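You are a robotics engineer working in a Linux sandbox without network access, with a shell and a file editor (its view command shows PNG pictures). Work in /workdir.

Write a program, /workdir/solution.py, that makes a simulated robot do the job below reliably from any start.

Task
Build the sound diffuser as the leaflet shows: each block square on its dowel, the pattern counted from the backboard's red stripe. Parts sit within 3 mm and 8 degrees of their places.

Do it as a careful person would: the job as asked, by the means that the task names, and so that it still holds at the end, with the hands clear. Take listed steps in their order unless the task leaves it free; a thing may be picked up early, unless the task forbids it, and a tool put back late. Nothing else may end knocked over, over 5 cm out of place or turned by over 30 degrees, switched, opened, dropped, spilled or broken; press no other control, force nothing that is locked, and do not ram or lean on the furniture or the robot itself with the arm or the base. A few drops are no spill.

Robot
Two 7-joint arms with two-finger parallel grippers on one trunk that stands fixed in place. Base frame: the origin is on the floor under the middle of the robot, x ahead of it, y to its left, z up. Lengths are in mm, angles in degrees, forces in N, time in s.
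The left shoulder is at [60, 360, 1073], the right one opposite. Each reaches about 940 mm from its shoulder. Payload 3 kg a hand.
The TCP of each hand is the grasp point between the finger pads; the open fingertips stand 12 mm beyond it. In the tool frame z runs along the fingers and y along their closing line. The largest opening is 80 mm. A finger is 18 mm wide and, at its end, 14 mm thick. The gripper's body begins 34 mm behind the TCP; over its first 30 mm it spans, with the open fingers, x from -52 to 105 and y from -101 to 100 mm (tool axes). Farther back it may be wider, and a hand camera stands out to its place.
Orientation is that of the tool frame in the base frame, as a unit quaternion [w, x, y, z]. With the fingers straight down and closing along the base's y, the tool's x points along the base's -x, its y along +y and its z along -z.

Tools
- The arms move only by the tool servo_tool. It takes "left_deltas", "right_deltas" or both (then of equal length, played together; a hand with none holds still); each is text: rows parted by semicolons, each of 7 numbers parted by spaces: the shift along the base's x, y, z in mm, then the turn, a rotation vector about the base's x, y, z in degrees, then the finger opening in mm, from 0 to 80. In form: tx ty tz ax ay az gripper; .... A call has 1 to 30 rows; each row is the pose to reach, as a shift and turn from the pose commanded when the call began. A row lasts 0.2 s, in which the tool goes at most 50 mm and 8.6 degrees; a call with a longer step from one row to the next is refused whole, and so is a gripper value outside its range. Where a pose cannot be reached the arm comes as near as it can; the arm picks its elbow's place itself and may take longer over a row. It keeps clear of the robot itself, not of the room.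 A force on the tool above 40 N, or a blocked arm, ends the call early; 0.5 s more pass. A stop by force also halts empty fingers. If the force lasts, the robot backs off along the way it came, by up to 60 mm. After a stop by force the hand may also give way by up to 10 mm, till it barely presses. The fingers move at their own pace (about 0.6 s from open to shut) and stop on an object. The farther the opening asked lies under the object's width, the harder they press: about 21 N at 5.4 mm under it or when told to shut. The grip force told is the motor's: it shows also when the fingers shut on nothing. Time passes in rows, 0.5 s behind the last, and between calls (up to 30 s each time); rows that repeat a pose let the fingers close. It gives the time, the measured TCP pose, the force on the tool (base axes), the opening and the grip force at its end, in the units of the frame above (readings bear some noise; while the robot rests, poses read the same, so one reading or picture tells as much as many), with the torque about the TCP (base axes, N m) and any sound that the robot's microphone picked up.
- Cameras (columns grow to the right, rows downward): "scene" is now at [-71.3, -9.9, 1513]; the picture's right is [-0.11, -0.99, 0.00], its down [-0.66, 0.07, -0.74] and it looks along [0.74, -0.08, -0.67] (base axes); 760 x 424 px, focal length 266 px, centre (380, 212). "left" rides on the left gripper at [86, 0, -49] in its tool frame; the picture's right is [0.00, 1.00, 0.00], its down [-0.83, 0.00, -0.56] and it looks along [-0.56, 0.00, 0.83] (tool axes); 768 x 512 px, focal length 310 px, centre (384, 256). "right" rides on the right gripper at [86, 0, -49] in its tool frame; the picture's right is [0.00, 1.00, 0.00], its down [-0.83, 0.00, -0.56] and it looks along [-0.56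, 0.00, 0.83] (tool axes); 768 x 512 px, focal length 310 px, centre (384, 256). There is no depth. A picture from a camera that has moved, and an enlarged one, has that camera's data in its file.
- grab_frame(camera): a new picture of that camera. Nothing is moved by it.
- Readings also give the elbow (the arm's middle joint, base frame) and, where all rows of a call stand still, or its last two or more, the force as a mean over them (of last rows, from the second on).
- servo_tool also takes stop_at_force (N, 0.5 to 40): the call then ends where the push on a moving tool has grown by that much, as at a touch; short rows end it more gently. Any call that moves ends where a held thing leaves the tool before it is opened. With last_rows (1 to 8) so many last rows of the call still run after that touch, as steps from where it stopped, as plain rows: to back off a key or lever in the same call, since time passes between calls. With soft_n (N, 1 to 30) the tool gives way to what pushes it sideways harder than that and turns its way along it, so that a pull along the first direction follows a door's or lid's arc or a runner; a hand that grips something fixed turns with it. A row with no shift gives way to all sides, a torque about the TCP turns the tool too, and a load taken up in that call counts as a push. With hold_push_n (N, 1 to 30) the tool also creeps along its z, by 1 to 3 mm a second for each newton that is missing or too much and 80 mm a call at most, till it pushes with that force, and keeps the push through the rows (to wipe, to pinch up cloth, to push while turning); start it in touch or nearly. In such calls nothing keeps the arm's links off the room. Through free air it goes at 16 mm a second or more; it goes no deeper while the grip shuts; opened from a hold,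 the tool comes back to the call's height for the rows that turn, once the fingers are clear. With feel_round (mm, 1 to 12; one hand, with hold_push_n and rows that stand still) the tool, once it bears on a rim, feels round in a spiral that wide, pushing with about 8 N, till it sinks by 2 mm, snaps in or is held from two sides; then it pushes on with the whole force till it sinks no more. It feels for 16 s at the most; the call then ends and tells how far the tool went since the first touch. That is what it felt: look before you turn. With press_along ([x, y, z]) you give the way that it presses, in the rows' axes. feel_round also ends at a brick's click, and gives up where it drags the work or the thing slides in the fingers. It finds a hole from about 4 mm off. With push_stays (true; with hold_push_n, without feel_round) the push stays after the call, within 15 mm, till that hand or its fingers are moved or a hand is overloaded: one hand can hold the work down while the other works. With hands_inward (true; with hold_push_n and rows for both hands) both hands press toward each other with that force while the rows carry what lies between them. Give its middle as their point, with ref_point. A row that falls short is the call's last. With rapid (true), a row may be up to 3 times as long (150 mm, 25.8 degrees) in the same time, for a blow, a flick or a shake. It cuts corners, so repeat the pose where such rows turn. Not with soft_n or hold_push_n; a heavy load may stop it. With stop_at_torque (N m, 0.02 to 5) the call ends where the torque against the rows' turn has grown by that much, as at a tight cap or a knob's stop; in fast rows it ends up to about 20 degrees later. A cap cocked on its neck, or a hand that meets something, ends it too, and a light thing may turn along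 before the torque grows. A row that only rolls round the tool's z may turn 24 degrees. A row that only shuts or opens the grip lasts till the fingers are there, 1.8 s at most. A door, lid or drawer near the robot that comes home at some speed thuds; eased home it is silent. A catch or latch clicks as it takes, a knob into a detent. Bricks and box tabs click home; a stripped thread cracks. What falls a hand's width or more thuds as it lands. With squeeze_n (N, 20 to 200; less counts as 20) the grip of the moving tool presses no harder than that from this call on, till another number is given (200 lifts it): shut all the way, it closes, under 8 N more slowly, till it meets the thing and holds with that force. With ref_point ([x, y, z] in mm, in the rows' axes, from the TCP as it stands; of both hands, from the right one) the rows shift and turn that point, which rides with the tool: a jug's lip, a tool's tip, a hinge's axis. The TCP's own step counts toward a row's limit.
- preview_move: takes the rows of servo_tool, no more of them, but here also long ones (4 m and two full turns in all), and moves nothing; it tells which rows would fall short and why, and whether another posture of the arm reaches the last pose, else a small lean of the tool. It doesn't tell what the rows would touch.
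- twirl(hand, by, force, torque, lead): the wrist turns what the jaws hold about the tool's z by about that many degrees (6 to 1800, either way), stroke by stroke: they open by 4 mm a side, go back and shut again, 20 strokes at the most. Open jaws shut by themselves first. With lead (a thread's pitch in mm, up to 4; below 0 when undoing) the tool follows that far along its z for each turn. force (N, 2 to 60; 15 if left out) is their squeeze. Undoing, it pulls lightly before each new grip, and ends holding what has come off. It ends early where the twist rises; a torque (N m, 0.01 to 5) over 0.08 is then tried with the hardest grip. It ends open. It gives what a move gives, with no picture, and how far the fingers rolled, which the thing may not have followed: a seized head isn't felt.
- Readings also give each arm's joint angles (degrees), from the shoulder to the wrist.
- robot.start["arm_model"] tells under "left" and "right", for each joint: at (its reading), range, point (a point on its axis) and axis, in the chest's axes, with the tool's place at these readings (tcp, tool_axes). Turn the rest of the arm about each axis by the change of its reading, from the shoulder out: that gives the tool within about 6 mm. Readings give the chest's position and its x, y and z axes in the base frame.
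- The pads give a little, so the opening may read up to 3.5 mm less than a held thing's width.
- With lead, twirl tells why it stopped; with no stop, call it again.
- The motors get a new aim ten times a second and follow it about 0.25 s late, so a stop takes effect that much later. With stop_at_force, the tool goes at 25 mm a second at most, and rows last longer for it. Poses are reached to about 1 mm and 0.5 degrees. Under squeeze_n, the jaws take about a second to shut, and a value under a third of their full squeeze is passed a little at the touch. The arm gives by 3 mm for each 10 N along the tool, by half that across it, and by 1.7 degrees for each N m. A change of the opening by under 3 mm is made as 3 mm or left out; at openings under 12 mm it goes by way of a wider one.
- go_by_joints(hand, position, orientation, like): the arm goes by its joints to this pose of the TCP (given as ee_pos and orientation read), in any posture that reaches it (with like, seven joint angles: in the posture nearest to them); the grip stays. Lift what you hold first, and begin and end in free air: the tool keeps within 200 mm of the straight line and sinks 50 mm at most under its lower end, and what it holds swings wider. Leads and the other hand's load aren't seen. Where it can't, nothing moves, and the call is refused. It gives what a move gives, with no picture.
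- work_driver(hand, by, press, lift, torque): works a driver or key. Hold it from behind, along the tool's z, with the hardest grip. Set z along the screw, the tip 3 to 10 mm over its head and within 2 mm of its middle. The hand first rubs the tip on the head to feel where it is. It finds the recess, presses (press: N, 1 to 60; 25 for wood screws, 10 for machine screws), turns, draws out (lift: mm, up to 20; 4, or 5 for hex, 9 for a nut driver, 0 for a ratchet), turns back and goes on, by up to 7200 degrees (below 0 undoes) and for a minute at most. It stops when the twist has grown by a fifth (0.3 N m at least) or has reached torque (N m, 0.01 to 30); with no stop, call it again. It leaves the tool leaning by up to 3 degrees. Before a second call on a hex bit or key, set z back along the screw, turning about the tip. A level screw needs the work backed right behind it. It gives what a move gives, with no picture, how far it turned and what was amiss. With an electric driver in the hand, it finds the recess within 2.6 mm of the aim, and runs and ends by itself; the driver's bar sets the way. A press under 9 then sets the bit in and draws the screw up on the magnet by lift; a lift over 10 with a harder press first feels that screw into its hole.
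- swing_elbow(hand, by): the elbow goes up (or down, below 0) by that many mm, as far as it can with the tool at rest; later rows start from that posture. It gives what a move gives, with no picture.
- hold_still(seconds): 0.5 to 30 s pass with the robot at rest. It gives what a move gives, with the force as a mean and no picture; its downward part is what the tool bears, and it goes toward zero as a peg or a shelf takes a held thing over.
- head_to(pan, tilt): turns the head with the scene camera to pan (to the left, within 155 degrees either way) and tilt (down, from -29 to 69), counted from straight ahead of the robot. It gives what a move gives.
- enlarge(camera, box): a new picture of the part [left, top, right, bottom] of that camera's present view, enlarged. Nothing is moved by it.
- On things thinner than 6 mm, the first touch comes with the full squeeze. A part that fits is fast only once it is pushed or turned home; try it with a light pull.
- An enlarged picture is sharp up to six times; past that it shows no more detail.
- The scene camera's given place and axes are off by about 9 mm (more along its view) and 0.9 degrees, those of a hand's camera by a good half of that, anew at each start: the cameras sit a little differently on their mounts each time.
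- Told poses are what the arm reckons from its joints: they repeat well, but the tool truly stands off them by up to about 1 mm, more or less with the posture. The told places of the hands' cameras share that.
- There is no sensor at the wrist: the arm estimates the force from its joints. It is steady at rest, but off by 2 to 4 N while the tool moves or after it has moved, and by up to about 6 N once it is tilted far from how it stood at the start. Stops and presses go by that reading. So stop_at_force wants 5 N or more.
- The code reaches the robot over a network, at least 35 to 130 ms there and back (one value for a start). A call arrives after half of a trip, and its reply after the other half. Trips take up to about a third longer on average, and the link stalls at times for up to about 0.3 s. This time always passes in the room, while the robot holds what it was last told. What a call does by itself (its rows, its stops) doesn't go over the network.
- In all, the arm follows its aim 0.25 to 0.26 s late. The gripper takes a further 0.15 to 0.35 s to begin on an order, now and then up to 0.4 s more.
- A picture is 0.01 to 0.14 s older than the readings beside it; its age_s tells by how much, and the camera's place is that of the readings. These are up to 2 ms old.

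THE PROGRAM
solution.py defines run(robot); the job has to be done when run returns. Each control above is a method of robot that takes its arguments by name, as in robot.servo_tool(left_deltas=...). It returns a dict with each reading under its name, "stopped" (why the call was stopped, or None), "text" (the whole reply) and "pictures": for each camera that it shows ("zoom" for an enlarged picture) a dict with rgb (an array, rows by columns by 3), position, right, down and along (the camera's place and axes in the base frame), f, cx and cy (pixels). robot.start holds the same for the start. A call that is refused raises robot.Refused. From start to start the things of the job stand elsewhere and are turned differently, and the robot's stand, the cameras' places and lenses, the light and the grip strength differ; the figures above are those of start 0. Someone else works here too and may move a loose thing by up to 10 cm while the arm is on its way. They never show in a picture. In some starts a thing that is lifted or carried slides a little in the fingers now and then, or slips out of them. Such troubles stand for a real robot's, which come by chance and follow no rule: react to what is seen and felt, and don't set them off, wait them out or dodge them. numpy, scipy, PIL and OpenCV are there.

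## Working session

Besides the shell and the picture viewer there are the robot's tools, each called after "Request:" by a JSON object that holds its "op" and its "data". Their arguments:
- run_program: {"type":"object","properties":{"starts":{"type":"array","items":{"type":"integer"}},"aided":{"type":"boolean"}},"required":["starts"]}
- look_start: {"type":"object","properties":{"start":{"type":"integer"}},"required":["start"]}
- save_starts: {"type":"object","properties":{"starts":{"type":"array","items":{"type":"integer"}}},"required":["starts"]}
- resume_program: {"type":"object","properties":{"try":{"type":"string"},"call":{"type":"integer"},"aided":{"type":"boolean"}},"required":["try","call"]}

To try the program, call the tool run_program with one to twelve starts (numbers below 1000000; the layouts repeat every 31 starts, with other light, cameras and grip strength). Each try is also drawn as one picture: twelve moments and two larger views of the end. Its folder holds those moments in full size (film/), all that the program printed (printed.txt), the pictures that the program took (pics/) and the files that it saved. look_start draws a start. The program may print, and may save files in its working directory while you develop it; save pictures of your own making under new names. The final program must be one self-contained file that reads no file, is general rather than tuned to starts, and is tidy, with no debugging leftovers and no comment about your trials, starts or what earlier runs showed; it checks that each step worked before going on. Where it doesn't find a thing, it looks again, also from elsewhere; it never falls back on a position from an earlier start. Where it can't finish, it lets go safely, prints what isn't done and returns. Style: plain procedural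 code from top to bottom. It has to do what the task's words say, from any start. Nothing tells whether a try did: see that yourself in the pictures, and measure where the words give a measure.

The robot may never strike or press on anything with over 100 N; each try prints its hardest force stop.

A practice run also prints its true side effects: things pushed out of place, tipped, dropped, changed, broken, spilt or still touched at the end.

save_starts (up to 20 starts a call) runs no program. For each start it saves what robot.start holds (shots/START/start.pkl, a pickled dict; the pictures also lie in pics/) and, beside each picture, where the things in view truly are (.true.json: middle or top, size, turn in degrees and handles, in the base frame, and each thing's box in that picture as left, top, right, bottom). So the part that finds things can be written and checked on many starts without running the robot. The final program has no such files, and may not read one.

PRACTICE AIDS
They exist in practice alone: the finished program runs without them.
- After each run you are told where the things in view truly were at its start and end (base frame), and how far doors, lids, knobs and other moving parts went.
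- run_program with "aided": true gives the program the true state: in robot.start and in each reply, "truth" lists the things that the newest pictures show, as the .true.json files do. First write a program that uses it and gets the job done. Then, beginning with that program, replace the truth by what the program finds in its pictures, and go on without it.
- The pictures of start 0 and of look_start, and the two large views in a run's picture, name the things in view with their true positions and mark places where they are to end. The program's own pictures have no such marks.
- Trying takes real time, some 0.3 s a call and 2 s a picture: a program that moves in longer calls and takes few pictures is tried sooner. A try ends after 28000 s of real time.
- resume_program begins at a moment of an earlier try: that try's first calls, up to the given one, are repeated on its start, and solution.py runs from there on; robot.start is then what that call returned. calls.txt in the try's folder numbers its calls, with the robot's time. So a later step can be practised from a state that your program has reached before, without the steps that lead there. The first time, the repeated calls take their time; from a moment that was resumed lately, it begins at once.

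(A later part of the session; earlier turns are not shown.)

```bash
cd /workdir && cat src/p8*.py src/p9*.py src/t_log.py
```

```text
# ---------------------------------------------------------------- taking and placing

TOUCH = 9.0
GRIP_OPENING = WIDTH - 3
SEATED = 4.0


def move_or_fail(robot, hand, waypoints, **options):
    stopped = glide(robot, hand, waypoints, **options)
    if stopped:
        raise Trouble("the %s arm was stopped: %s" % (hand, stopped))


def has_arrived(hand, goal):
    tool = state["tool"][hand]
    return np.linalg.norm(tool[:3, 3] - goal[:3, 3]) < 3.5 and np.linalg.norm(turn_between(tool, goal)) < 2


def travel(robot, hand, goal, floor=0.0):
    """Rise as far as needed to pass over everything and above floor, and go to the goal or to a place straight above it."""
    joints, reached = solve_arm(hand, goal[None])
    if not reached[0]:
        raise Trouble("the %s arm cannot reach %s" % (hand, goal[:3, 3].round()))
    path = np.linspace(state["joints"][hand], joints[0], 160)
    tools, load = arm_frames(hand, path)[0], state["load"]
    carried = finger_boxes(80) + ([(inverse(load["grip"]), half_size(load["block"]["colour"]))] if load else [])
    points = np.hstack([apply(tools, np.vstack([HAND, skin(carried, 15)])), forearm(hand, path)])
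    boxes = fixed_boxes() + [block_box(block) for block in loose_blocks(load and load["block"])]
    lacking = 16 - headroom(height_map(boxes, 25, max(floor, state["table"] + 20)), points)
    cruise = np.where(lacking > 0, tools[:, 2, 3] + lacking, 0).max()
    tools[0], tools[-1] = state["aim"][hand], goal
    tools[:, 2, 3] = np.maximum(tools[:, 2, 3], cruise)
    steps = np.maximum(np.linalg.norm(np.diff(tools[:, :3, 3], axis=0), axis=1) / 32,
                       np.linalg.norm(turn_between(tools[:-1], tools[1:]), axis=1) / 6.8)
    rows = np.flatnonzero(np.diff(np.cumsum(steps).astype(int)))
    move_or_fail(robot, hand, [tools[0], tools[0], *tools[rows + 1], tools[-1]])


def lower(robot, hand, waypoints, step=5.0):
    """Feel the way down through the waypoints, stopping at a touch. Gives whether the tool got to the last one."""
    glide(robot, hand, waypoints, step=step, stop_at_force=TOUCH)
    return has_arrived(hand, waypoints[-1])


def backed_off(tool, by):
    """The tool drawn back upward without shifting along its closing line."""
    way = UP - tool[2, 1] * tool[:3, 1]
    return nudged(tool, (*(by * way / np.linalg.norm(way)), 0, 0, 0))


def is_holding(hand):
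    return GRIP_OPENING + 0.5 < state["gap"][hand] < WIDTH + 18 and state["squeeze"][hand] > 5


def check_block(robot, hand, block, enough):
    """Look at a loose block from close by and correct its frame."""
    views, others = [grab(robot, hand)], other_blocks(block)
    f = refined(views, block["frame"], block["colour"], others)
    if evidence(views, f, block["colour"], others) < enough or np.linalg.norm(f[:3, 3] - block["frame"][:3, 3]) > 10:
        raise Trouble("the %s block is not where it was" % NAME[block["colour"]])
    block["frame"] = f
    find_hole(views, block)
    if block["frame"] is not f:
        raise Trouble("the %s block has its hole at the other end" % NAME[block["colour"]])


def take(robot, move):
    """Go down to the block, looking at it twice on the way, grip it and lift it off."""
    hand, block = move["hand"], move["block"]

    def grasp(above):
        return backed_off(nudged(block["frame"], (0, 0, 0, 0, 0, move["skew"])) @ move["grip"], above)

    state["opening"][hand] = pick_opening(move["skew"])
    travel(robot, hand, grasp(70))
    for high, low, enough in ((65, 36, 0.15), (34, 0, 0.3)):
        check_block(robot, hand, block, enough)
        if not lower(robot, hand, [grasp(high), grasp(low)]):
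            raise Trouble("the hand did not get down to the %s block" % NAME[block["colour"]])
    set_opening(robot, hand, GRIP_OPENING)
    if not is_holding(hand):
        raise Trouble("the fingers missed the %s block" % NAME[block["colour"]])
    is_askew = state["gap"][hand] > WIDTH + 2
    state["load"] = {"hand": hand, "block": block,
                     "grip": inverse(block["frame"]) @ state["tool"][hand] if is_askew else move["grip"]}
    move_or_fail(robot, hand, [backed_off(state["aim"][hand], 30)], step=10.0)


def check_load(robot):
    """Look how the block sits in the fingers and correct the grip. Gives the view, or None if it leaves that unclear."""
    load = state["load"]
    hand, colour = load["hand"], load["block"]["colour"]
    view = grab(robot, hand)
    if not is_holding(hand):
        raise Trouble("the %s block slipped out of the fingers" % NAME[colour])
    f, share = fit_held(view, colour, view["tool"] @ inverse(load["grip"]))
    if share < 0.45:
        return None
    load["grip"] = inverse(f) @ view["tool"]
    return view


def let_go(robot, opening):
    """Stop pressing, open the fingers and draw the hand up."""
    load = state["load"]
    hand = load["hand"]
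    load["block"]["frame"] = levelled(state["tool"][hand] @ inverse(load["grip"]))[0]
    load["block"]["judged"] = state["load"] = None
    glide(robot, hand, [state["tool"][hand]])
    set_opening(robot, hand, opening)
    move_or_fail(robot, hand, [backed_off(state["aim"][hand], 25)], step=8.0)
    move_or_fail(robot, hand, [raised(state["aim"][hand], 30)], step=15.0)


def set_down(robot, goal):
    """Set the held block down at a free spot. Gives whether it came to rest at the table's height."""
    load = state["load"]
    hand = load["hand"]
    travel(robot, hand, raised(goal @ load["grip"], 30))
    check_load(robot)
    tool = goal @ load["grip"]
    if not lower(robot, hand, [raised(tool, 26), raised(tool, 14)]) or lower(robot, hand, [raised(tool, -14)], step=3.0):
        return False
    let_go(robot, max(state["gap"][hand] + 10, 56.0))
    return True


def set_aside(robot):
    """Set the held block down wherever its present grip allows."""
    load = state["load"]
    block, fixed, loose = load["block"], *surroundings(load["block"])
    everything = tuple(map(np.maximum, fixed, loose))
    options = []
    for lying in (False, True):
        for spot in free_spots(block, max(HEIGHT[block["colour"]] / 2, 31) if lying else 31)[:10]:
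            poses = (resting_poses(spot, block["colour"], lying)[:, None] @ SIDES).reshape(-1, 4, 4)
            costs = tool_costs(load["hand"], poses @ load["grip"], 58.0, everything, everything) + 20 * (poses[:, 2, 2] < 0.5)
            options.append((costs.min() + len(options), poses[costs.argmin()]))
    for cost, pose in sorted(options, key=lambda option: option[0])[:4]:
        if np.isfinite(cost) and set_down(robot, pose):
            return
    raise Trouble("there is no free spot for the %s block" % NAME[block["colour"]])


def check_board(view):
    """Correct the board's frame by a view from the hand that holds a block over it."""
    load = state["load"]
    held = view["tool"] @ inverse(load["grip"]), half_size(load["block"]["colour"])
    screens = [held] + [block_box(block) for block in loose_blocks(load["block"])]
    board, share = fit_board([view], state["board"], (2, 2, 1, 0.1, 0.1, 0.7), screens)
    if share < 0.35:
        raise Trouble("the board is not where it was")
    set_board(frame(board[:3, 3], UP * heading_of(board[:3, 0])))


def slide_home(robot, hand, tool):
    """Lower the held block onto its dowel; where it lands on a rim, feel round for the hole. Gives whether it is seated."""
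    def height():
        return state["tool"][hand][2, 3] - tool[2, 3]

    if lower(robot, hand, [raised(tool, DOWEL_HEIGHT + 5)]):
        lower(robot, hand, [raised(tool, -4)], step=3.0)
    for _ in range(2):
        before = height()
        if before < SEATED or not is_holding(hand):
            break
        send_rows(robot, hand, [state["aim"][hand]] * 5, hold_push_n=8, feel_round=3.5, press_along=[0, 0, -1])
        if height() > before - 2:
            break
    return is_holding(hand) and height() < SEATED and np.linalg.norm(state["tool"][hand][:2, 3] - tool[:2, 3]) < 5


def set_on_dowel(robot, move):
    hand, block, dowel, load = move["hand"], move["block"], move["dowel"], state["load"]
    within = inverse(state["board"]) @ move["goal"]
    beside = [HEIGHT[other["colour"]] for other in placed_blocks() if np.abs(np.subtract(other["dowel"], dowel)).max() == 1]
    hover = max([DOWEL_HEIGHT, *beside]) + 9

    def aim():
        view = check_load(robot)
        if view is None:
            raise Trouble("it is unclear how the %s block sits in the fingers" % NAME[block["colour"]])
        check_board(view)
        tool = state["board"] @ within @ load["grip"]
        if hand_room(hand_maps(fixed_boxes(), 0.0), tool[None], WIDTH)[0] < -2 or not solve_arm(hand, tool[None])[1][0]:
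            raise Trouble("the %s block has slid too far in the fingers" % NAME[block["colour"]])
        if not lower(robot, hand, [raised(tool, hover + 1), raised(tool, hover)]):
            raise Trouble("the hand did not get over the dowel")
        return tool

    travel(robot, hand, raised(move["put"], hover + 12))
    aim()
    for _ in range(4):
        tool = aim()
        if slide_home(robot, hand, tool):
            break
        move_or_fail(robot, hand, [raised(state["tool"][hand], hover + tool[2, 3] - state["tool"][hand][2, 3])], step=8.0)
    else:
        raise Trouble("the %s block does not go onto its dowel" % NAME[block["colour"]])
    let_go(robot, RELEASE_OPENING)
    count_as_placed(block, dowel)
    check_seat([grab(robot, hand)], block)
    if not block["dowel"]:
        raise Trouble("the %s block does not sit squarely" % NAME[block["colour"]])


def carry_out(robot, move):
    for hand in SIDE:
        if hand != move["hand"]:
            park(robot, hand)
    take(robot, move)
    if move["dowel"]:
        set_on_dowel(robot, move)
    elif not set_down(robot, move["goal"]):
        raise Trouble("the spot for the %s block was not free" % NAME[move["block"]["colour"]])

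# ---------------------------------------------------------------- looking the table over

def park(robot, hand):
    """Take an empty hand to the side, out of the other arm's way and out of the scene camera's sight."""
    goal = tool_frame((450, SIDE[hand] * 520, 1150), SIDE[hand] * 120, 0)
    if np.linalg.norm(state["tool"][hand][:3, 3] - goal[:3, 3]) > 20:
        travel(robot, hand, goal, state["table"] + 135)
        state["opening"][hand] = 80.0


def park_both(robot):
    for hand in sorted(SIDE, key=lambda hand: state["tool"][hand][2, 3]):
        park(robot, hand)


def scene_views(robot, middle):
    """Enlarged views of the table's three thirds and of the leaflet."""
    whole = grab(robot, "scene")
    parts = [((520, 1000), band, (0, 120)) for band in ((-640, -150), (-250, 250), (150, 640))] + [((940, 1170), (-380, 380), (0, 290))]
    return [enlarged(robot, whole, np.array(list(itertools.product(*part))) + (0, middle, state["table"])) for part in parts]


def hand_views(robot, hand, shift):
    """Views from the hand's side of the table and of the board, all shifted by so much."""
    side, (x, y), views = SIDE[hand], state["board"][:2, 3], []
    state["opening"][hand] = 80.0
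    for place, heading, lean in (((640, y + side * 430, 330), 180, 0), ((640, y + side * 110, 300), 180, 0),
                                 ((x - 30, y + side * 50, 190), side * 90, 0), ((x - 10, y, 175), -side * 10, 34),
                                 ((820, y + side * 330, 280), 0, 34)):
        goals = np.array([tool_frame(np.add(place, (shift[0] - back, side * shift[1], state["table"])), heading, lean)
                          for back in range(0, 200, 20)])
        travel(robot, hand, goals[np.isfinite(reach_costs(hand, goals)[0]).argmax()], state["table"] + 135)
        views.append(grab(robot, hand))
    park(robot, hand)
    return views


def locate_board(views):
    """Follow the board from where it was, or look for it anew."""
    board, share = fit_board(views, state["board"], (3, 3, 0.5, 0.01, 0.01, 1), [])
    if share < 0.5:
        rough = spot_board(views)
        if rough is not None:
            board, share = max((board, share), fit_board(views, rough, (5, 5, 3, 0.01, 0.01, 2), []), key=lambda pair: pair[1])
    if share < 0.3:
        raise Trouble("the board is not in sight")
    set_board(board)


def locate_blocks(views):
    """Keep the blocks that are still where they were, and look for the others."""
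    for block in placed_blocks():
        check_seat(views, block)
    for block in loose_blocks():
        block["frame"] = refined(views, block["frame"], block["colour"], other_blocks(block))
    known = [block for block in loose_blocks() if evidence(views, block["frame"], block["colour"], other_blocks(block)) > 0.6]
    state["blocks"] = find_blocks(views, placed_blocks() + known)
    for block in loose_blocks():
        find_hole(views, block)
        for dowel in free_dowels():
            if state["pattern"] and state["pattern"][dowel] == block["colour"] and is_square_on(block["frame"], dowel, block["colour"]):
                count_as_placed(block, dowel)


def survey(robot, shift):
    """Find the board, the leaflet, the blocks and the free spots anew."""
    park_both(robot)
    note(robot.head_to(pan=shift[1] / 8, tilt=42))
    views = scene_views(robot, 0.0 if state["board"] is None else state["board"][1, 3])
    if not state["calibrated"]:
        state["board"] = spot_board(views[:3])
        if state["board"] is None:
            raise Trouble("the board is not in sight")
        state["leaflet"] = spot_leaflet(views[3:])[0]
    for hand in SIDE:
        views += hand_views(robot, hand, shift)
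    if not state["calibrated"]:
        board = calibrate([views[1]] + views[4:], state["board"])
        if board is None:
            raise Trouble("the views of the board do not agree")
        state.update(calibrated=True, board=board, table=board[2, 3] - BOARD_THICK)
    table_views, leaflet_views = views[:3] + views[4:], views[3:]
    locate_board(table_views)
    locate_blocks(table_views)
    state["spots"] = flat_spots(table_views)
    leaflet_views = uncovered(leaflet_views, state["blocks"])
    leaflet, agreement = spot_leaflet(leaflet_views)
    if agreement > 0.5:
        state["leaflet"] = leaflet
        state["pattern"] = state["pattern"] or read_pattern(leaflet_views, leaflet)
    if not state["pattern"]:
        raise Trouble("the leaflet cannot be read")


# ---------------------------------------------------------------- the job

def begin(start):
    state.clear()
    state.update(tool={}, joints={}, gap={}, squeeze={}, opening=dict.fromkeys(SIDE, 80.0),
                 arms={hand: {key: np.array(value, float) for key, value in start["arm_model"][hand].items()} for hand in SIDE},
                 chest=np.array(start["chest position"], float), grips={colour: make_grips(colour) for colour in STEPS},
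                 cast={}, mount={camera: np.eye(4) for camera in ("scene", *SIDE)}, calibrated=False,
                 table=740.0, board=None, leaflet=None, pattern=None, blocks=[], load=None)
    note(start)
    state["aim"] = dict(state["tool"])
    state["tool_from_camera"] = {hand: inverse(told_frame(start["pictures"][hand])) @ state["tool"][hand] for hand in SIDE}


def build(robot):
    """Work through the leaflet's steps in their order."""
    for colour in STEPS:
        for _ in range(24):
            if all(state["pattern"][dowel] != colour for dowel in free_dowels()):
                break
            move = early_move() or next_move(colour)
            if move is None:
                raise Trouble("no %s block can be brought to its dowel" % NAME[colour])
            carry_out(robot, move)
        else:
            raise Trouble("the %s blocks take too many moves" % NAME[colour])


def free_hands(robot):
    """After trouble: set down what is still held, and lift the hands clear."""
    load = state["load"]
    if load and is_holding(load["hand"]):
        hand = load["hand"]
        try:
            glide(robot, hand, [raised(state["aim"][hand], 20)], step=10.0)
            set_aside(robot)
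        except Trouble as trouble:
            print("Trouble:", trouble)
            if is_holding(hand):
                lower(robot, hand, [raised(state["aim"][hand], state["table"] - state["aim"][hand][2, 3])])
    state["load"] = None
    for hand in SIDE:
        if state["squeeze"][hand] > 5:
            set_opening(robot, hand, min(state["gap"][hand] + 7, 80))
        if state["aim"][hand][2, 3] < state["table"] + 160:
            glide(robot, hand, [backed_off(state["aim"][hand], 30)], step=10.0)


def run(robot):
    begin(robot.start)
    shifts = itertools.cycle(((0, 0), (-50, 60), (30, -50), (-90, 130)))
    fruitless = most = 0
    while fruitless < 7:
        try:
            survey(robot, next(shifts))
            if not free_dowels():
                print("The diffuser is built.")
                return
            if len(state["blocks"]) < len(DOWELS) and fruitless < 2:
                raise Trouble("only %d blocks are in sight" % len(state["blocks"]))
            build(robot)
        except (Trouble, robot.Refused) as trouble:
            print("Trouble:", trouble)
            free_hands(robot)
        fruitless = 0 if len(placed_blocks()) > most else fruitless + 1
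        most = max(most, len(placed_blocks()))
    print("Not done: these dowels (row from the stripe, column) have no block:", free_dowels())


# ======== development tail (not part of the final program)
import pickle, time, copy, traceback
np.set_printoptions(precision=1, suppress=True, linewidth=200)
DEV = {"log": open("log.txt", "w", buffering=1), "n": 0, "truth": None, "snaps": {}, "clock": 0.0, "calls": 0, "say": [], "seat": None}
class Abort(BaseException): pass
def L(*a): print("%4d %6.1f" % (DEV["calls"], DEV["clock"]), *a, file=DEV["log"])
_print = print
def print(*a, **k):
    if "file" in k: return _print(*a, **k)
    L("PRINT", *a); DEV["say"].append("%d:%s" % (DEV["calls"], " ".join(map(str, a)).replace("Trouble: ", "")[:70]))
    if len(DEV["say"]) > 6: raise Abort()
def snap(): return copy.deepcopy({k: v for k, v in state.items() if k not in ("grips", "spots")})
class Spy:
    def __init__(s, r): s.r = r; s.start = r.start; s.Refused = r.Refused
    def __getattr__(s, name):
        def call(**k):
            rep = getattr(s.r, name)(**k); DEV["calls"] += 1; DEV["clock"] = rep.get("clock", DEV["clock"])
            if name in ("grab_frame", "enlarge"):
                DEV["n"] += 1; T = rep.get("truth"); DEV["truth"] = T["things"] if isinstance(T, dict) else T
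                pic = list(rep["pictures"].values())[0]
                DEV["snaps"][DEV["n"]] = dict(state=snap(), truth=DEV["truth"], cam=k["camera"], call=DEV["calls"], pic={a: b for a, b in pic.items() if a != "rgb"})
            if "feel_round" in k: L("  feel", rep["left_ee_pos" if "left_deltas" in k else "right_ee_pos"] - DEV["seat"][:3, 3], (rep.get("stopped") or "none")[:200])
            elif rep.get("stopped"): L("   stop:", rep["stopped"][:100])
            if "sound" in rep.get("text", "").lower() or "thud" in rep.get("text", ""): L("   text:", [l for l in rep["text"].split("\n") if "sound" in l.lower() or "thud" in l])
            return rep
        return call
def near_truth(f, name):
    T = [t for t in DEV["truth"] or [] if t["name"].startswith(name)]
    if not T: return ""
    t = min(T, key=lambda t: np.linalg.norm(f[:3, 3] - t["centre"]))
    return "err %s dyaw %.1f tilt %s" % (f[:3, 3] - t["centre"], (heading_of(f[:3, 0]) - t["yaw"] + 45) % 90 - 45, t["tilt"])
def wrap(name, after, before=None):
    fn = globals()[name]
    def w(*a, **k):
        if before: before(*a, **k)
        t = time.time(); out = fn(*a, **k); after(out, time.time() - t, *a, **k); return out
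    globals()[name] = w
def lean_of(f): return int(np.degrees(np.arccos(min(1, -f[2, 2]))))
def _move(m, t, *a):
    if m: L("MOVE", NAME[m["block"]["colour"]], m["hand"], m["block"]["frame"][:3, 3].round(), "->", m["dowel"] or m["goal"][:3, 3].round(), "lean", lean_of(m["take"]), lean_of(m["put"]), "skew", m["skew"], "cost %.0f  %.0fs" % (m["cost"], t), "grip", m["grip"][:3, 3], "z %.1f %.1f" % (m["block"]["frame"][2, 2], m["goal"][2, 2]), "sure %.1f" % m["block"]["sure"])
wrap("next_move", _move); wrap("early_move", _move)
def _ev(out, t, views, f, colour, others):
    if len(views) == 1 and not DEV.get("quiet"): L("  pic", DEV["n"], "evidence %.2f" % out, near_truth(f, NAME[colour]))
wrap("evidence", _ev)
wrap("fit_held", lambda out, t, view, colour, start: L("  pic", DEV["n"], "held %.2f" % out[1], "shift", (out[0][:3, 3] - start[:3, 3]) @ view["tool"][:3, :3], "turn", turn_between(start, out[0]) @ view["tool"][:3, :3], near_truth(out[0], NAME[colour])))
wrap("fit_board", lambda out, t, views, start, *a: L("  pic", DEV["n"], "board %.2f" % out[1], "shift", out[0][:3, 3] - start[:3, 3], "turn %.2f" % turn_between(start, out[0])[2]))
def _lower(out, t, robot, hand, way, **k):
    if not out: L("  lower", state["tool"][hand][:3, 3] - way[-1][:3, 3], turn_between(way[-1], state["tool"][hand]), "step", k.get("step"))
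wrap("lower", _lower)
wrap("slide_home", lambda out, t, robot, hand, tool: L("  home", out, state["tool"][hand][:3, 3] - tool[:3, 3]), lambda robot, hand, tool: DEV.update(seat=tool))
def _travel(out, t, robot, hand, goal, *a):
    dq = state["joints"][hand] - solve_arm(hand, state["tool"][hand][None])[0][0]; d = state["tool"][hand][:3, 3] - goal[:3, 3]
    if not a or np.abs(d[:2]).max() > 2: L("  travel", hand, d, "dq", dq.round().astype(int))
wrap("travel", _travel)
wrap("take", lambda out, t, robot, m: L("  gap", state["gap"][m["hand"]], state["squeeze"][m["hand"]]))
def _seat(out, t, views, block):
    DEV["quiet"] = False
    if len(views) == 1 or not block["dowel"]: L("  seated", bool(block["dowel"]), block["frame"][:3, 3], near_truth(block["frame"], NAME[block["colour"]]))
wrap("check_seat", _seat, lambda *a: DEV.update(quiet=True))
def _survey(out, t, *a):
    L("SURVEY %.0fs" % t, "pic", DEV["n"], len(state["blocks"]), "blocks, placed", len(placed_blocks()), "board", state["board"][:3, 3], "%.1f" % heading_of(state["board"][:3, 0]), "leaflet", state["leaflet"][:3, 3].round(), "".join(map(str, state["pattern"].values())))
    DEV["snaps"][-DEV["n"]] = dict(state=snap(), spots=state["spots"])
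wrap("survey", _survey)
_run = run
def run(robot):
    t = time.time()
    try: _run(Spy(robot))
    except Abort: DEV["say"].append("ABORT")
    except Exception: L(traceback.format_exc()); DEV["say"].append(traceback.format_exc()[-400:])
    DEV["snaps"][0] = dict(state=snap()); pickle.dump(DEV["snaps"], open("snaps.pkl", "wb"))
    _print("%.0fs sim, %.0fs real, %d placed;" % (DEV["clock"], time.time() - t, len(placed_blocks())), " | ".join(DEV["say"])[-600:])
```

```bash
cd /workdir && cat dev.py summ.py t_plan.py; ls runs | tail -30
```

```text
import pickle,time,sys,glob,os
for p in sorted(glob.glob('/workdir/src/p[0-9]*.py')): exec(compile(open(p).read(),p,'exec'))
np.set_printoptions(precision=2,suppress=True,linewidth=170)
def init(st):
    state.clear()
    state.update(tool={}, joints={}, gap={}, squeeze={}, opening={h: 80.0 for h in SIDE}, chest=np.array(st["chest position"], float),
                 arms={h: {k: np.array(v, float) for k, v in m.items()} for h, m in st["arm_model"].items()},cast={},mount={c:np.eye(4) for c in ['scene',*SIDE]},tool_from_camera={})
    note(st)
    for h in SIDE:
        p=st['pictures'][h]; t=np.eye(4); t[:3]=np.column_stack([p['right'],p['down'],p['along'],p['position']]); state['tool_from_camera'][h]=inverse(t)@state['tool'][h]
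PAL=np.array([[110,110,110],[30,50,110],[120,210,240],[220,110,30],[0,120,255],[60,0,255],[60,160,60],[0,0,0]],np.uint8)
def draw(view,items,im=None):
    if im is None: im=np.clip(255*(view['sharp'][...,::-1]/255)**.7,0,255).astype(np.uint8).copy()
    for f,half,col in items:
        w,e,b,n,s,d=outline(view,f[None],half,40)
        for p in s[d>5][::2]:
            if abs(p).max()<3000: cv2.circle(im,(int(p[0]*8),int(p[1]*8)),4,col,-1,cv2.LINE_AA,3)
    return im
def sheet(ims,cols,name='/workdir/pics/a.png',size=(768,512)):
    ims=[cv2.resize(i,size,interpolation=cv2.INTER_AREA) if i.shape[1::-1]!=size else i for i in ims]
    while len(ims)%cols: ims.append(ims[0]*0)
    cv2.imwrite(name,np.vstack([np.hstack(ims[i:i+cols]) for i in range(0,len(ims),cols)]))
def compare(blocks,T,verbose=True):
    worst=0
    for t in T:
        if 'block' not in t['name']: continue
        c=[b for b in blocks if NAME[b['colour']]==t['name'].split()[0]]
        if not c: print('MISSING',t['name'],t['centre']); continue
        b=min(c,key=lambda b:np.linalg.norm(b['frame'][:3,3]-t['centre'])); d=b['frame'][:3,3]-t['centre']
        tilt=np.degrees(np.arccos(abs(b['frame'][2,2]))); dy=(heading_of(b['frame'][:3,0])-t['yaw']+45)%90-45 if t['tilt']<30 else 0
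        bad=np.abs(d).max()>3 or abs(tilt-t['tilt'])>3 or abs(dy)>3
        worst=max(worst,np.abs(d).max())
        if verbose or bad: print('BAD' if bad else '   ',t['name'][:5],t['centre'],d.round(1),'tilt',round(tilt,1),t['tilt'],'dyaw',round(dy,1))
    return worst
import json,copy
_S={}
def snaps(run):
    if run not in _S: _S[run]=pickle.load(open(f'/workdir/runs/{run}/snaps.pkl','rb'))
    return _S[run]
_G={}
def load(run,n,restore=True):
    """restore state at picture n and give the view + truth"""
    s=snaps(run)[n]
    if restore:
        if not _G: _G.update({c:make_grips(c) for c in STEPS})
        state.clear(); state.update(copy.deepcopy(s['state'])); state['grips']=_G
    else: state['gap']=dict(s['state']['gap'])
    fn=[x for x in sorted(glob.glob(f'/workdir/runs/{run}/pics/*.png'),key=lambda x:int(os.path.basename(x).split('_')[0])) if not os.path.basename(x).startswith('000_')][n-1:]
    pic=dict(s['pic'],rgb=cv2.imread(fn[0])[...,::-1])
    return make_view(s['cam'],pic),s['truth']
def bright(view,g=0.6):
    im=view['sharp'][...,::-1]/np.percentile(view['sharp'],97)
    return np.clip(255*np.clip(im,0,1)**g,0,255).astype(np.uint8).copy()
def dots(im,found,col=(0,255,0)):
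    for p in found[3]: cv2.circle(im,(int(p[0]*8),int(p[1]*8)),12,col,-1,cv2.LINE_AA,3)
    return im
def survey_state(run,i):
    """state after the i-th survey of a run"""
    S=snaps(run); n=sorted(-k for k in S if k<0)[i]
    if not _G: _G.update({c:make_grips(c) for c in STEPS})
    state.clear(); state.update(copy.deepcopy(S[-n]['state'])); state['grips']=_G; state['spots']=S[-n]['spots']
    return n
def survey_views(run,n):
    views=[load(run,k,False)[0] for k in range(n-13,n+1)]
    return views[:3]+views[4:]
import sys,re,glob,os
# one line per move that had something to remark (all with -a)
every='-a' in sys.argv
for pat in [a for a in sys.argv[1:] if a!='-a']:
  for run in sorted(glob.glob(f'runs/{pat}*')):
    lines=[]; cur=['','']; n=feel=0
    for l in open(f'{run}/log.txt'):
        w=l.split()
        if len(w)<3: continue
        nums=lambda s:[float(x) for x in re.findall(r'-?\d+\.\d*',s)]
        if w[2]=='MOVE':
            lines.append(cur); n+=1
            m=re.search(r'MOVE (\w+) (\w)\w+ \[\s*(-?\d+)\.\s+(-?\d+)\..*?-> (.*?) lean (\d+) (\d+) skew (\S+).* z (\S+) (\S+)',l); cur=['%s %s %s (%s,%s)>%s %s/%s%s%s:'%(w[0],m[1][:3],m[2],m[3],m[4],re.sub(r'[ .]+',' ',m[5]),m[6],m[7],'' if m[8]=='0' else ' sk'+m[8],'' if m[9]==m[10]=='1.0' else ' z%s>%s'%(m[9],m[10])),'']
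        elif w[2]=='lower':
            v=nums(l.split('lower')[1])
            if 'step None' in l or max(map(abs,v[:2]))>3: cur[1]+=' L%s(%.0f,%.0f,%.0f)'%(w[0],*v[:3])
        elif w[2]=='feel':
            v=nums(l.split('feel')[1]); feel+=1
            if v[2]>4 or every: cur[1]+=' F(%.1f,%.1f,%.0f)'%tuple(v[:3])
        elif w[2]=='home' and w[3]=='False': cur[1]+=' miss'
        elif w[2]=='PRINT' and 'built' not in l: cur[1]+=' !'+w[0]+' '+l.split('PRINT')[1].strip().replace('Trouble: ','')[:70]
        elif w[2]=='SURVEY' and (w[6]!='16' or 0<int(w[9])<16 or every): cur[1]+=' [survey %s/%s]'%(w[6],w[9])
        elif w[2]=='seated' and w[3]=='False': cur[1]+=' UNSEATED'
        elif w[2]=='text:': cur[1]+=' SOUND'+w[0]
        elif w[2]=='pic' and w[4]=='held':
            v=nums(l.split('shift')[1].split('err')[0]); e=nums(l.split('err')[1].split('dyaw')[0]) if 'err' in l else [0]
            if max(map(abs,v[:3]))>3.5 or max(map(abs,v[3:6]))>3.5 or float(w[5])<0.65 or 4<max(map(abs,e))<40: cur[1]+=' h%s(%s %.0f,%.0f,%.0f° e%.0f)'%(w[3],w[5],v[0],v[2],v[4],max(map(abs,e)))
        elif w[2]=='pic' and w[4] in('evidence','board') and float(w[5])<0.45: cur[1]+=' %s%s(%s)'%(w[4][0],w[3],w[5])
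    lines.append(cur)
    print('==',os.path.basename(run),n,'moves',feel,'feels')
    for a,b in lines:
        if b or every: print(' ',(a+b)[:330])
from dev import *
import json
from multiprocessing import Pool
PAT=dict(zip(DOWELS,[2,4,1,3,3,1,4,2,1,3,2,4,4,2,3,1]))
def setup(s):
    st=pickle.load(open(f'shots/{s}/start.pkl','rb')); init(st)
    T={}
    for fn in glob.glob(f'shots/{s}/pics/*.true.json'):
        J=json.load(open(fn)); J=J['things'] if isinstance(J,dict) else J
        for t in J: T[tuple(t['centre'])]=t
    T=list(T.values()); b=[t for t in T if 'board' in t['name']][0]
    state['board']=frame([*b['centre'][:2],758],UP*b['yaw']); state['table']=740.; state['pattern']=PAT
    state['leaflet']=frame([1000,b['centre'][1],742],UP*-90)@frame(turn=(60,0,0)); B=[]
    for t in T:
        if 'block' in t['name']:
            c=[k for k in STEPS if NAME[k]==t['name'].split()[0]][0]
            f=frame(t['centre'],UP*t['yaw'])
            if t['tilt']>45: f=frame(t['centre'],UP*t['yaw'])@frame(turn=(0,t['tilt']*(1 if s%2 else -1),0))
            B.append(dict(colour=c,frame=f,sure=3.,dowel=None))
    state['blocks']=B; state['grips']={c:make_grips(c) for c in STEPS}
    g=np.array([(x,b['centre'][1]+y,744.) for x in range(540,1000,16) for y in range(-560,560,16)]); y=g[:,1]-b['centre'][1]
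    room=g[:,0]-535
    for cy in (-275,285):
        d=np.maximum(np.abs(y-cy)-80,np.abs(g[:,0]-730)-150); room=np.minimum(room,np.abs(d)-8)
    room=np.minimum(room,np.maximum(790-g[:,0],y+400)-8)
    state['spots']=g,room
def go(s):
    setup(s); t=time.time(); out=[]
    for c in STEPS:
        n=0
        while any(b['colour']==c for b in loose_blocks()):
            m=early_move() or next_move(c); n+=1
            if m is None or n>20: out.append('FAIL %s %s'%(NAME[c],[b['frame'][:3,3].round().tolist() for b in loose_blocks() if b['colour']==c])); [state['blocks'].pop(i) for i in range(len(state['blocks']))[::-1] if state['blocks'][i]['colour']==c and not state['blocks'][i]['dowel']]; break
            tl=lambda f:int(np.degrees(np.arccos(min(1,-f[2,2]))))
            if not m['dowel']: out.append('[%s%s %s%d>%d%s%s]'%('S' if m['block']['colour']==c else 'A',m['block']['colour'],m['hand'][0],tl(m['take']),tl(m['put']),' skew%d'%m['skew'] if m['skew'] else '',' lie' if m['goal'][2,2]<.5 else ''))
            else: out.append('%d'%tl(m['put']))
            m['block']['frame']=m['goal']; m['block']['dowel']=m['dowel']
        out.append('|')
    return '%d (%d) %ds '%(s,len(state['blocks']),time.time()-t)+' '.join(out)
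if __name__=='__main__':
    with Pool(2) as p:
        for r in p.imap(go,[int(a) for a in sys.argv[1:]] or range(31)): print(r,flush=True)
002_start1
004_start0
005_start0
006_start25
007_start3
008_start1
009_start12
009_start25
009_start3
010_start0
010_start12
010_start26
011_start26
012_start26
013_start26
014_start12
015_start103
015_start105
015_start107
015_start109
015_start111
015_start112
015_start119
015_start120
015_start93
015_start95
015_start97
015_start99
```

```bash
cd /workdir && python summ.py 015 | cut -c1-260
```

```text
== 015_start103 22 moves 5 feels
  124 tal r (783,-290)>[ 660 -515 796 ] 0/0: !134 the right arm was stopped: stopped in row 12 (right hand): the held th [survey 16/3]
  328 med l (950,303)>(0, 3) 37/37: SOUND339 !339 the left arm was stopped: stopped in row 7 (left hand): the held thing [survey 16/10]
  390 tal l (940,476)>[660 508 796 ] 37/37: e115(0.36)
  426 tal l (660,508)>(2, 3) 22/22: e122(0.23) e123(0.43) !434 the left arm was stopped: stopped in row 4 (left hand): the held thing [survey 16/12]
  501 tal l (660,-84)>(3, 0) 22/22: !520 no tall block can be brought to its dowel [survey 16/14] !551 no tall block can be brought to its dowel [survey 16/14] !581 no tall block can be brought to its dowel [survey 16/14] !612 no tall block can be brought to i
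== 015_start105 19 moves 5 feels
  30 med r (859,-427)>[ 660 -550 785 ] 32/37 sk-24 z0.3>1.0: h18(0.91 -7,4,-4° e1)
  65 low l (573,-280)>(2, 0) 30/22: e24(0.44)
  208 sho l (627,538)>(0, 0) 0/0: e57(0.34) !212 the short block is not where it was [survey 15/7] !242 only 15 blocks are in sight [survey 16/7]
  335 med l (778,290)>(1, 0) 0/0: !343 the left arm was stopped: stopped in row 4 (left hand): the held thing [survey 15/10] !373 only 15 blocks are in sight [survey 16/10]
  403 med l (786,294)>(1, 0) 0/0: L416(1,0,32) F(-0.7,0.2,49) F(-0.8,0.2,48) miss h139(0.87 5,-4,12° e1)
  449 tal l (730,507)>(3, 0) 22/22: e146(0.19) e147(0.24) !455 the tall block is not where it was [survey 16/12]
  485 tal l (730,508)>(3, 0) 22/22: e163(0.21) e164(0.28) !489 the tall block is not where it was [survey 16/12]
  520 tal l (729,508)>(3, 0) 22/22: e180(0.30) e181(0.31) SOUND528 !528 the left arm was stopped: stopped in row 19 (left hand): the held thin
== 015_start107 23 moves 10 feels
  30 tal l (913,81)>[660 461 795 ] 45/45: h18(0.78 7,3,9° e7)
  361 tal l (659,-129)>(3, 0) 15/15: !372 the left arm was stopped: stopped in row 4 (left hand): the held thing [survey 16/12]
  442 tal l (663,446)>(1, 2) 0/0: h120(0.74 -2,-12,4° e26) h121(0.72 1,0,-3° e26) L457(0,-0,64) F(0.2,-0.4,78) F(0.5,-0.6,77) miss h122(0.68 -2,-4,-1° e25) L463(0,0,62) F(0.5,2.2,80) miss h123(0.78 1,-3,-2° e28) L467(-0,1,-4) !467 the hand did not get over the
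  511 tal l (672,400)>(1, 2) 0/0: L524(1,0,36) F(1.0,-0.1,52) F(-3.3,5.9,49) miss h146(0.86 -6,-3,-10° e2)
  536 tal r (704,-206)>(0, 1) 44/45 z0.0>1.0: UNSEATED
== 015_start109 23 moves 14 feels
  106 tal l (783,271)>[660 353 797 ] 0/0: e35(0.44)
  121 low l (847,187)>(0, 2) 14/15: e38(0.01) !125 the low block is not where it was [survey 16/3]
  156 low l (913,158)>(0, 2) 45/44: h56(0.79 2,1,10° e3)
  286 med r (783,-212)>(2, 1) 22/22: L301(0,0,37) F(0.5,0.1,53) F(1.3,0.8,52) miss h88(0.93 5,1,8° e1) L307(0,0,37) F(-0.0,1.0,53) F(0.5,1.3,52) miss h89(0.91 5,-0,8° e1) !311 the medium block has slid too far in the fingers [survey 16/9]
  371 med l (935,469)>(0, 3) 37/37: L385(-0,-0,35) F(-0.9,-0.9,47) F(-1.0,-1.1,44) miss h115(0.82 -11,-0,-22° e1) L390(-0,1,-4) !390 the hand did not get over the dowel UNSEATED [survey 16/9]
  472 med r (886,-372)>[ 660 -223 767 ] 26/15 sk24 z0.2>0.0: h144(0.91 -3,-2,-5° e1)
  575 tal r (917,-70)>(0, 1) 37/37: UNSEATED [survey 16/15] !627 no medium block can be brought to its dowel [survey 16/15] !656 no medium block can be brought to its dowel [survey 16/15] !685 no medium block can be brought to its dowel [survey 15/15] !715 no 
== 015_start111 23 moves 3 feels
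  30 tal l (934,114)>[676 482 796 ] 52/52: e17(0.41)
  265 med l (783,350)>(2, 1) 7/7: !272 the left arm was stopped: stopped in row 3 (left hand): the held thing [survey 16/9]
  321 med r (782,-211)>(0, 3) 0/0: SOUND331 !331 the right arm was stopped: stopped in row 13 (right hand): the held th [survey 16/10]
  463 tal l (782,271)>(1, 2) 0/0: !473 the left arm was stopped: stopped in row 4 (left hand): the held thing [survey 16/14]
  521 tal r (748,-385)>(0, 1) 44/45 z0.0>1.0: UNSEATED [survey 16/15] !574 no low block can be brought to its dowel [survey 15/15] !603 only 15 blocks are in sight [survey 15/15] !633 no low block can be brought to its dowel [survey 15/15] !663 no low block ca
== 015_start112 24 moves 6 feels
  179 sho l (661,-126)>(3, 1) 15/15: e48(0.41) e49(0.34)
  319 med r (782,-212)>(2, 1) 22/22: L334(0,-0,37) F(0.1,-0.1,51) F(-0.3,0.1,47) miss h83(0.93 8,-3,13° e1) L340(0,-0,37) F(0.1,-1.4,50) F(0.1,-1.9,46) miss h84(0.93 6,-6,16° e1) !344 the medium block has slid too far in the fingers [survey 16/9]
== 015_start119 21 moves 9 feels
  73 low r (716,-285)>(1, 1) 45/45: h28(0.84 1,-0,7° e2)
  153 sho l (606,-7)>(2, 2) 7/7: SOUND161 !161 the left arm was stopped: stopped in row 7 (left hand): the held thing [survey 16/5]
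  250 sho l (619,89)>[ 660 -123 773 ] 52/37 sk24 z0.0>1.0: h76(0.39 9,9,20° e4)
  347 med r (764,-136)>(1, 0) 0/0: !357 the right arm was stopped: stopped in row 3 (right hand): the held thi [survey 16/11]
  387 med r (764,-134)>(1, 0) 0/0: miss L407(-0,-0,35) F(-6.6,3.2,47) F(-6.7,4.0,44) miss h119(0.88 6,-7,19° e1) L413(-0,1,34) F(-0.4,1.7,47) F(1.4,2.8,44) miss h120(0.83 2,-6,20° e1) L418(1,-0,-4) !418 the hand did not get over the dowel [survey 16/11]
  457 med r (660,-140)>(1, 0) 0/0: L470(0,1,35) F(-2.9,-1.4,50) F(-6.2,-1.1,47) miss h141(0.91 6,-5,16° e1)
  524 tal l (918,391)>(3, 0) 30/29: !545 no tall block can be brought to its dowel [survey 16/15] !574 no tall block can be brought to its dowel [survey 16/15] !604 no tall block can be brought to its dowel [survey 16/15] !634 no tall block can be brought to i
== 015_start120 23 moves 3 feels
  69 low l (704,371)>[644 664 758 ] 30/29 sk-24: h26(0.75 9,4,0° e1)
  204 sho r (719,-304)>(0, 0) 30/29: h57(0.78 1,-5,-6° e3) UNSEATED !226 the short block does not sit squarely [survey 16/7]
  275 sho l (914,263)>(1, 3) 30/29: h80(0.75 2,-4,-9° e3) miss h82(0.85 -4,4,-0° e1) L293(0,3,-3) !293 the hand did not get over the dowel [survey 16/7]
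== 015_start93 22 moves 1 feels
  193 sho r (581,-89)>(3, 1) 37/37: e51(0.01) !195 the short block is not where it was [survey 16/4]
== 015_start95 20 moves 4 feels
  49 low r (716,-245)>(0, 2) 30/30: h23(0.90 -0,-2,-5° e2)
  140 low r (886,-172)>(2, 0) 29/29: h42(0.85 -0,-2,-6° e2)
  305 med l (936,468)>(1, 0) 30/29: UNSEATED !328 the medium block does not sit squarely [survey 16/12]
== 015_start97 22 moves 3 feels
  87 low r (704,-340)>(1, 1) 29/29: h31(0.87 -0,-3,-6° e1)
  246 med l (795,127)>(2, 1) 7/7: e67(0.04) !251 the medium block is not where it was [survey 16/9]
  337 med r (941,-349)>[660 223 764 ] 29/29 z-0.0>0.0: h98(0.79 -1,-6,-7° e3)
  432 tal r (658,-497)>(1, 2) 0/0: L445(0,0,12)
== 015_start99 25 moves 13 feels
  122 sho l (705,249)>[660 414 769 ] 30/29 sk24: h39(0.82 -6,1,-7° e2)
  263 med r (689,-531)>(2, 1) 7/7: !267 the medium block has its hole at the other end [survey 16/9]
  297 med r (689,-531)>(2, 1) 7/7: !301 the medium block has its hole at the other end [survey 16/9]
  332 med r (689,-531)>(2, 1) 7/7: !336 the medium block has its hole at the other end [survey 16/9]
  366 med r (689,-531)>(2, 1) 7/7: !370 the medium block has its hole at the other end [survey 16/9]
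  402 med r (689,-531)>(2, 1) 7/7: !406 the medium block has its hole at the other end [survey 16/9]
  458 med r (783,-312)>(1, 0) 0/0: L471(1,0,34) F(2.4,2.8,48) F(3.0,3.0,46) miss h164(0.84 6,-4,17° e2) L477(1,0,36) F(2.8,0.6,51) F(2.0,-0.6,50) miss h165(0.83 4,-3,14° e3)
  552 tal r (880,-371)>(1, 2) 15/15: L565(1,-0,36) F(-4.1,5.0,50) F(-4.5,6.1,47) miss h186(0.84 5,-6,12° e112) L571(0,-0,36) F(-0.4,0.3,52) F(-0.2,1.3,49) miss h187(0.83 2,-6,10° e110) !575 the tall block has slid too far in the fingers UNSEATED [survey 16/13]
  635 tal r (658,-225)>(1, 2) 0/0: L648(-0,0,36) F(0.9,3.0,50) F(0.7,2.7,46) miss h213(0.84 5,-6,10° e114) L653(2,-2,-3) !653 the hand did not get over the dowel
```

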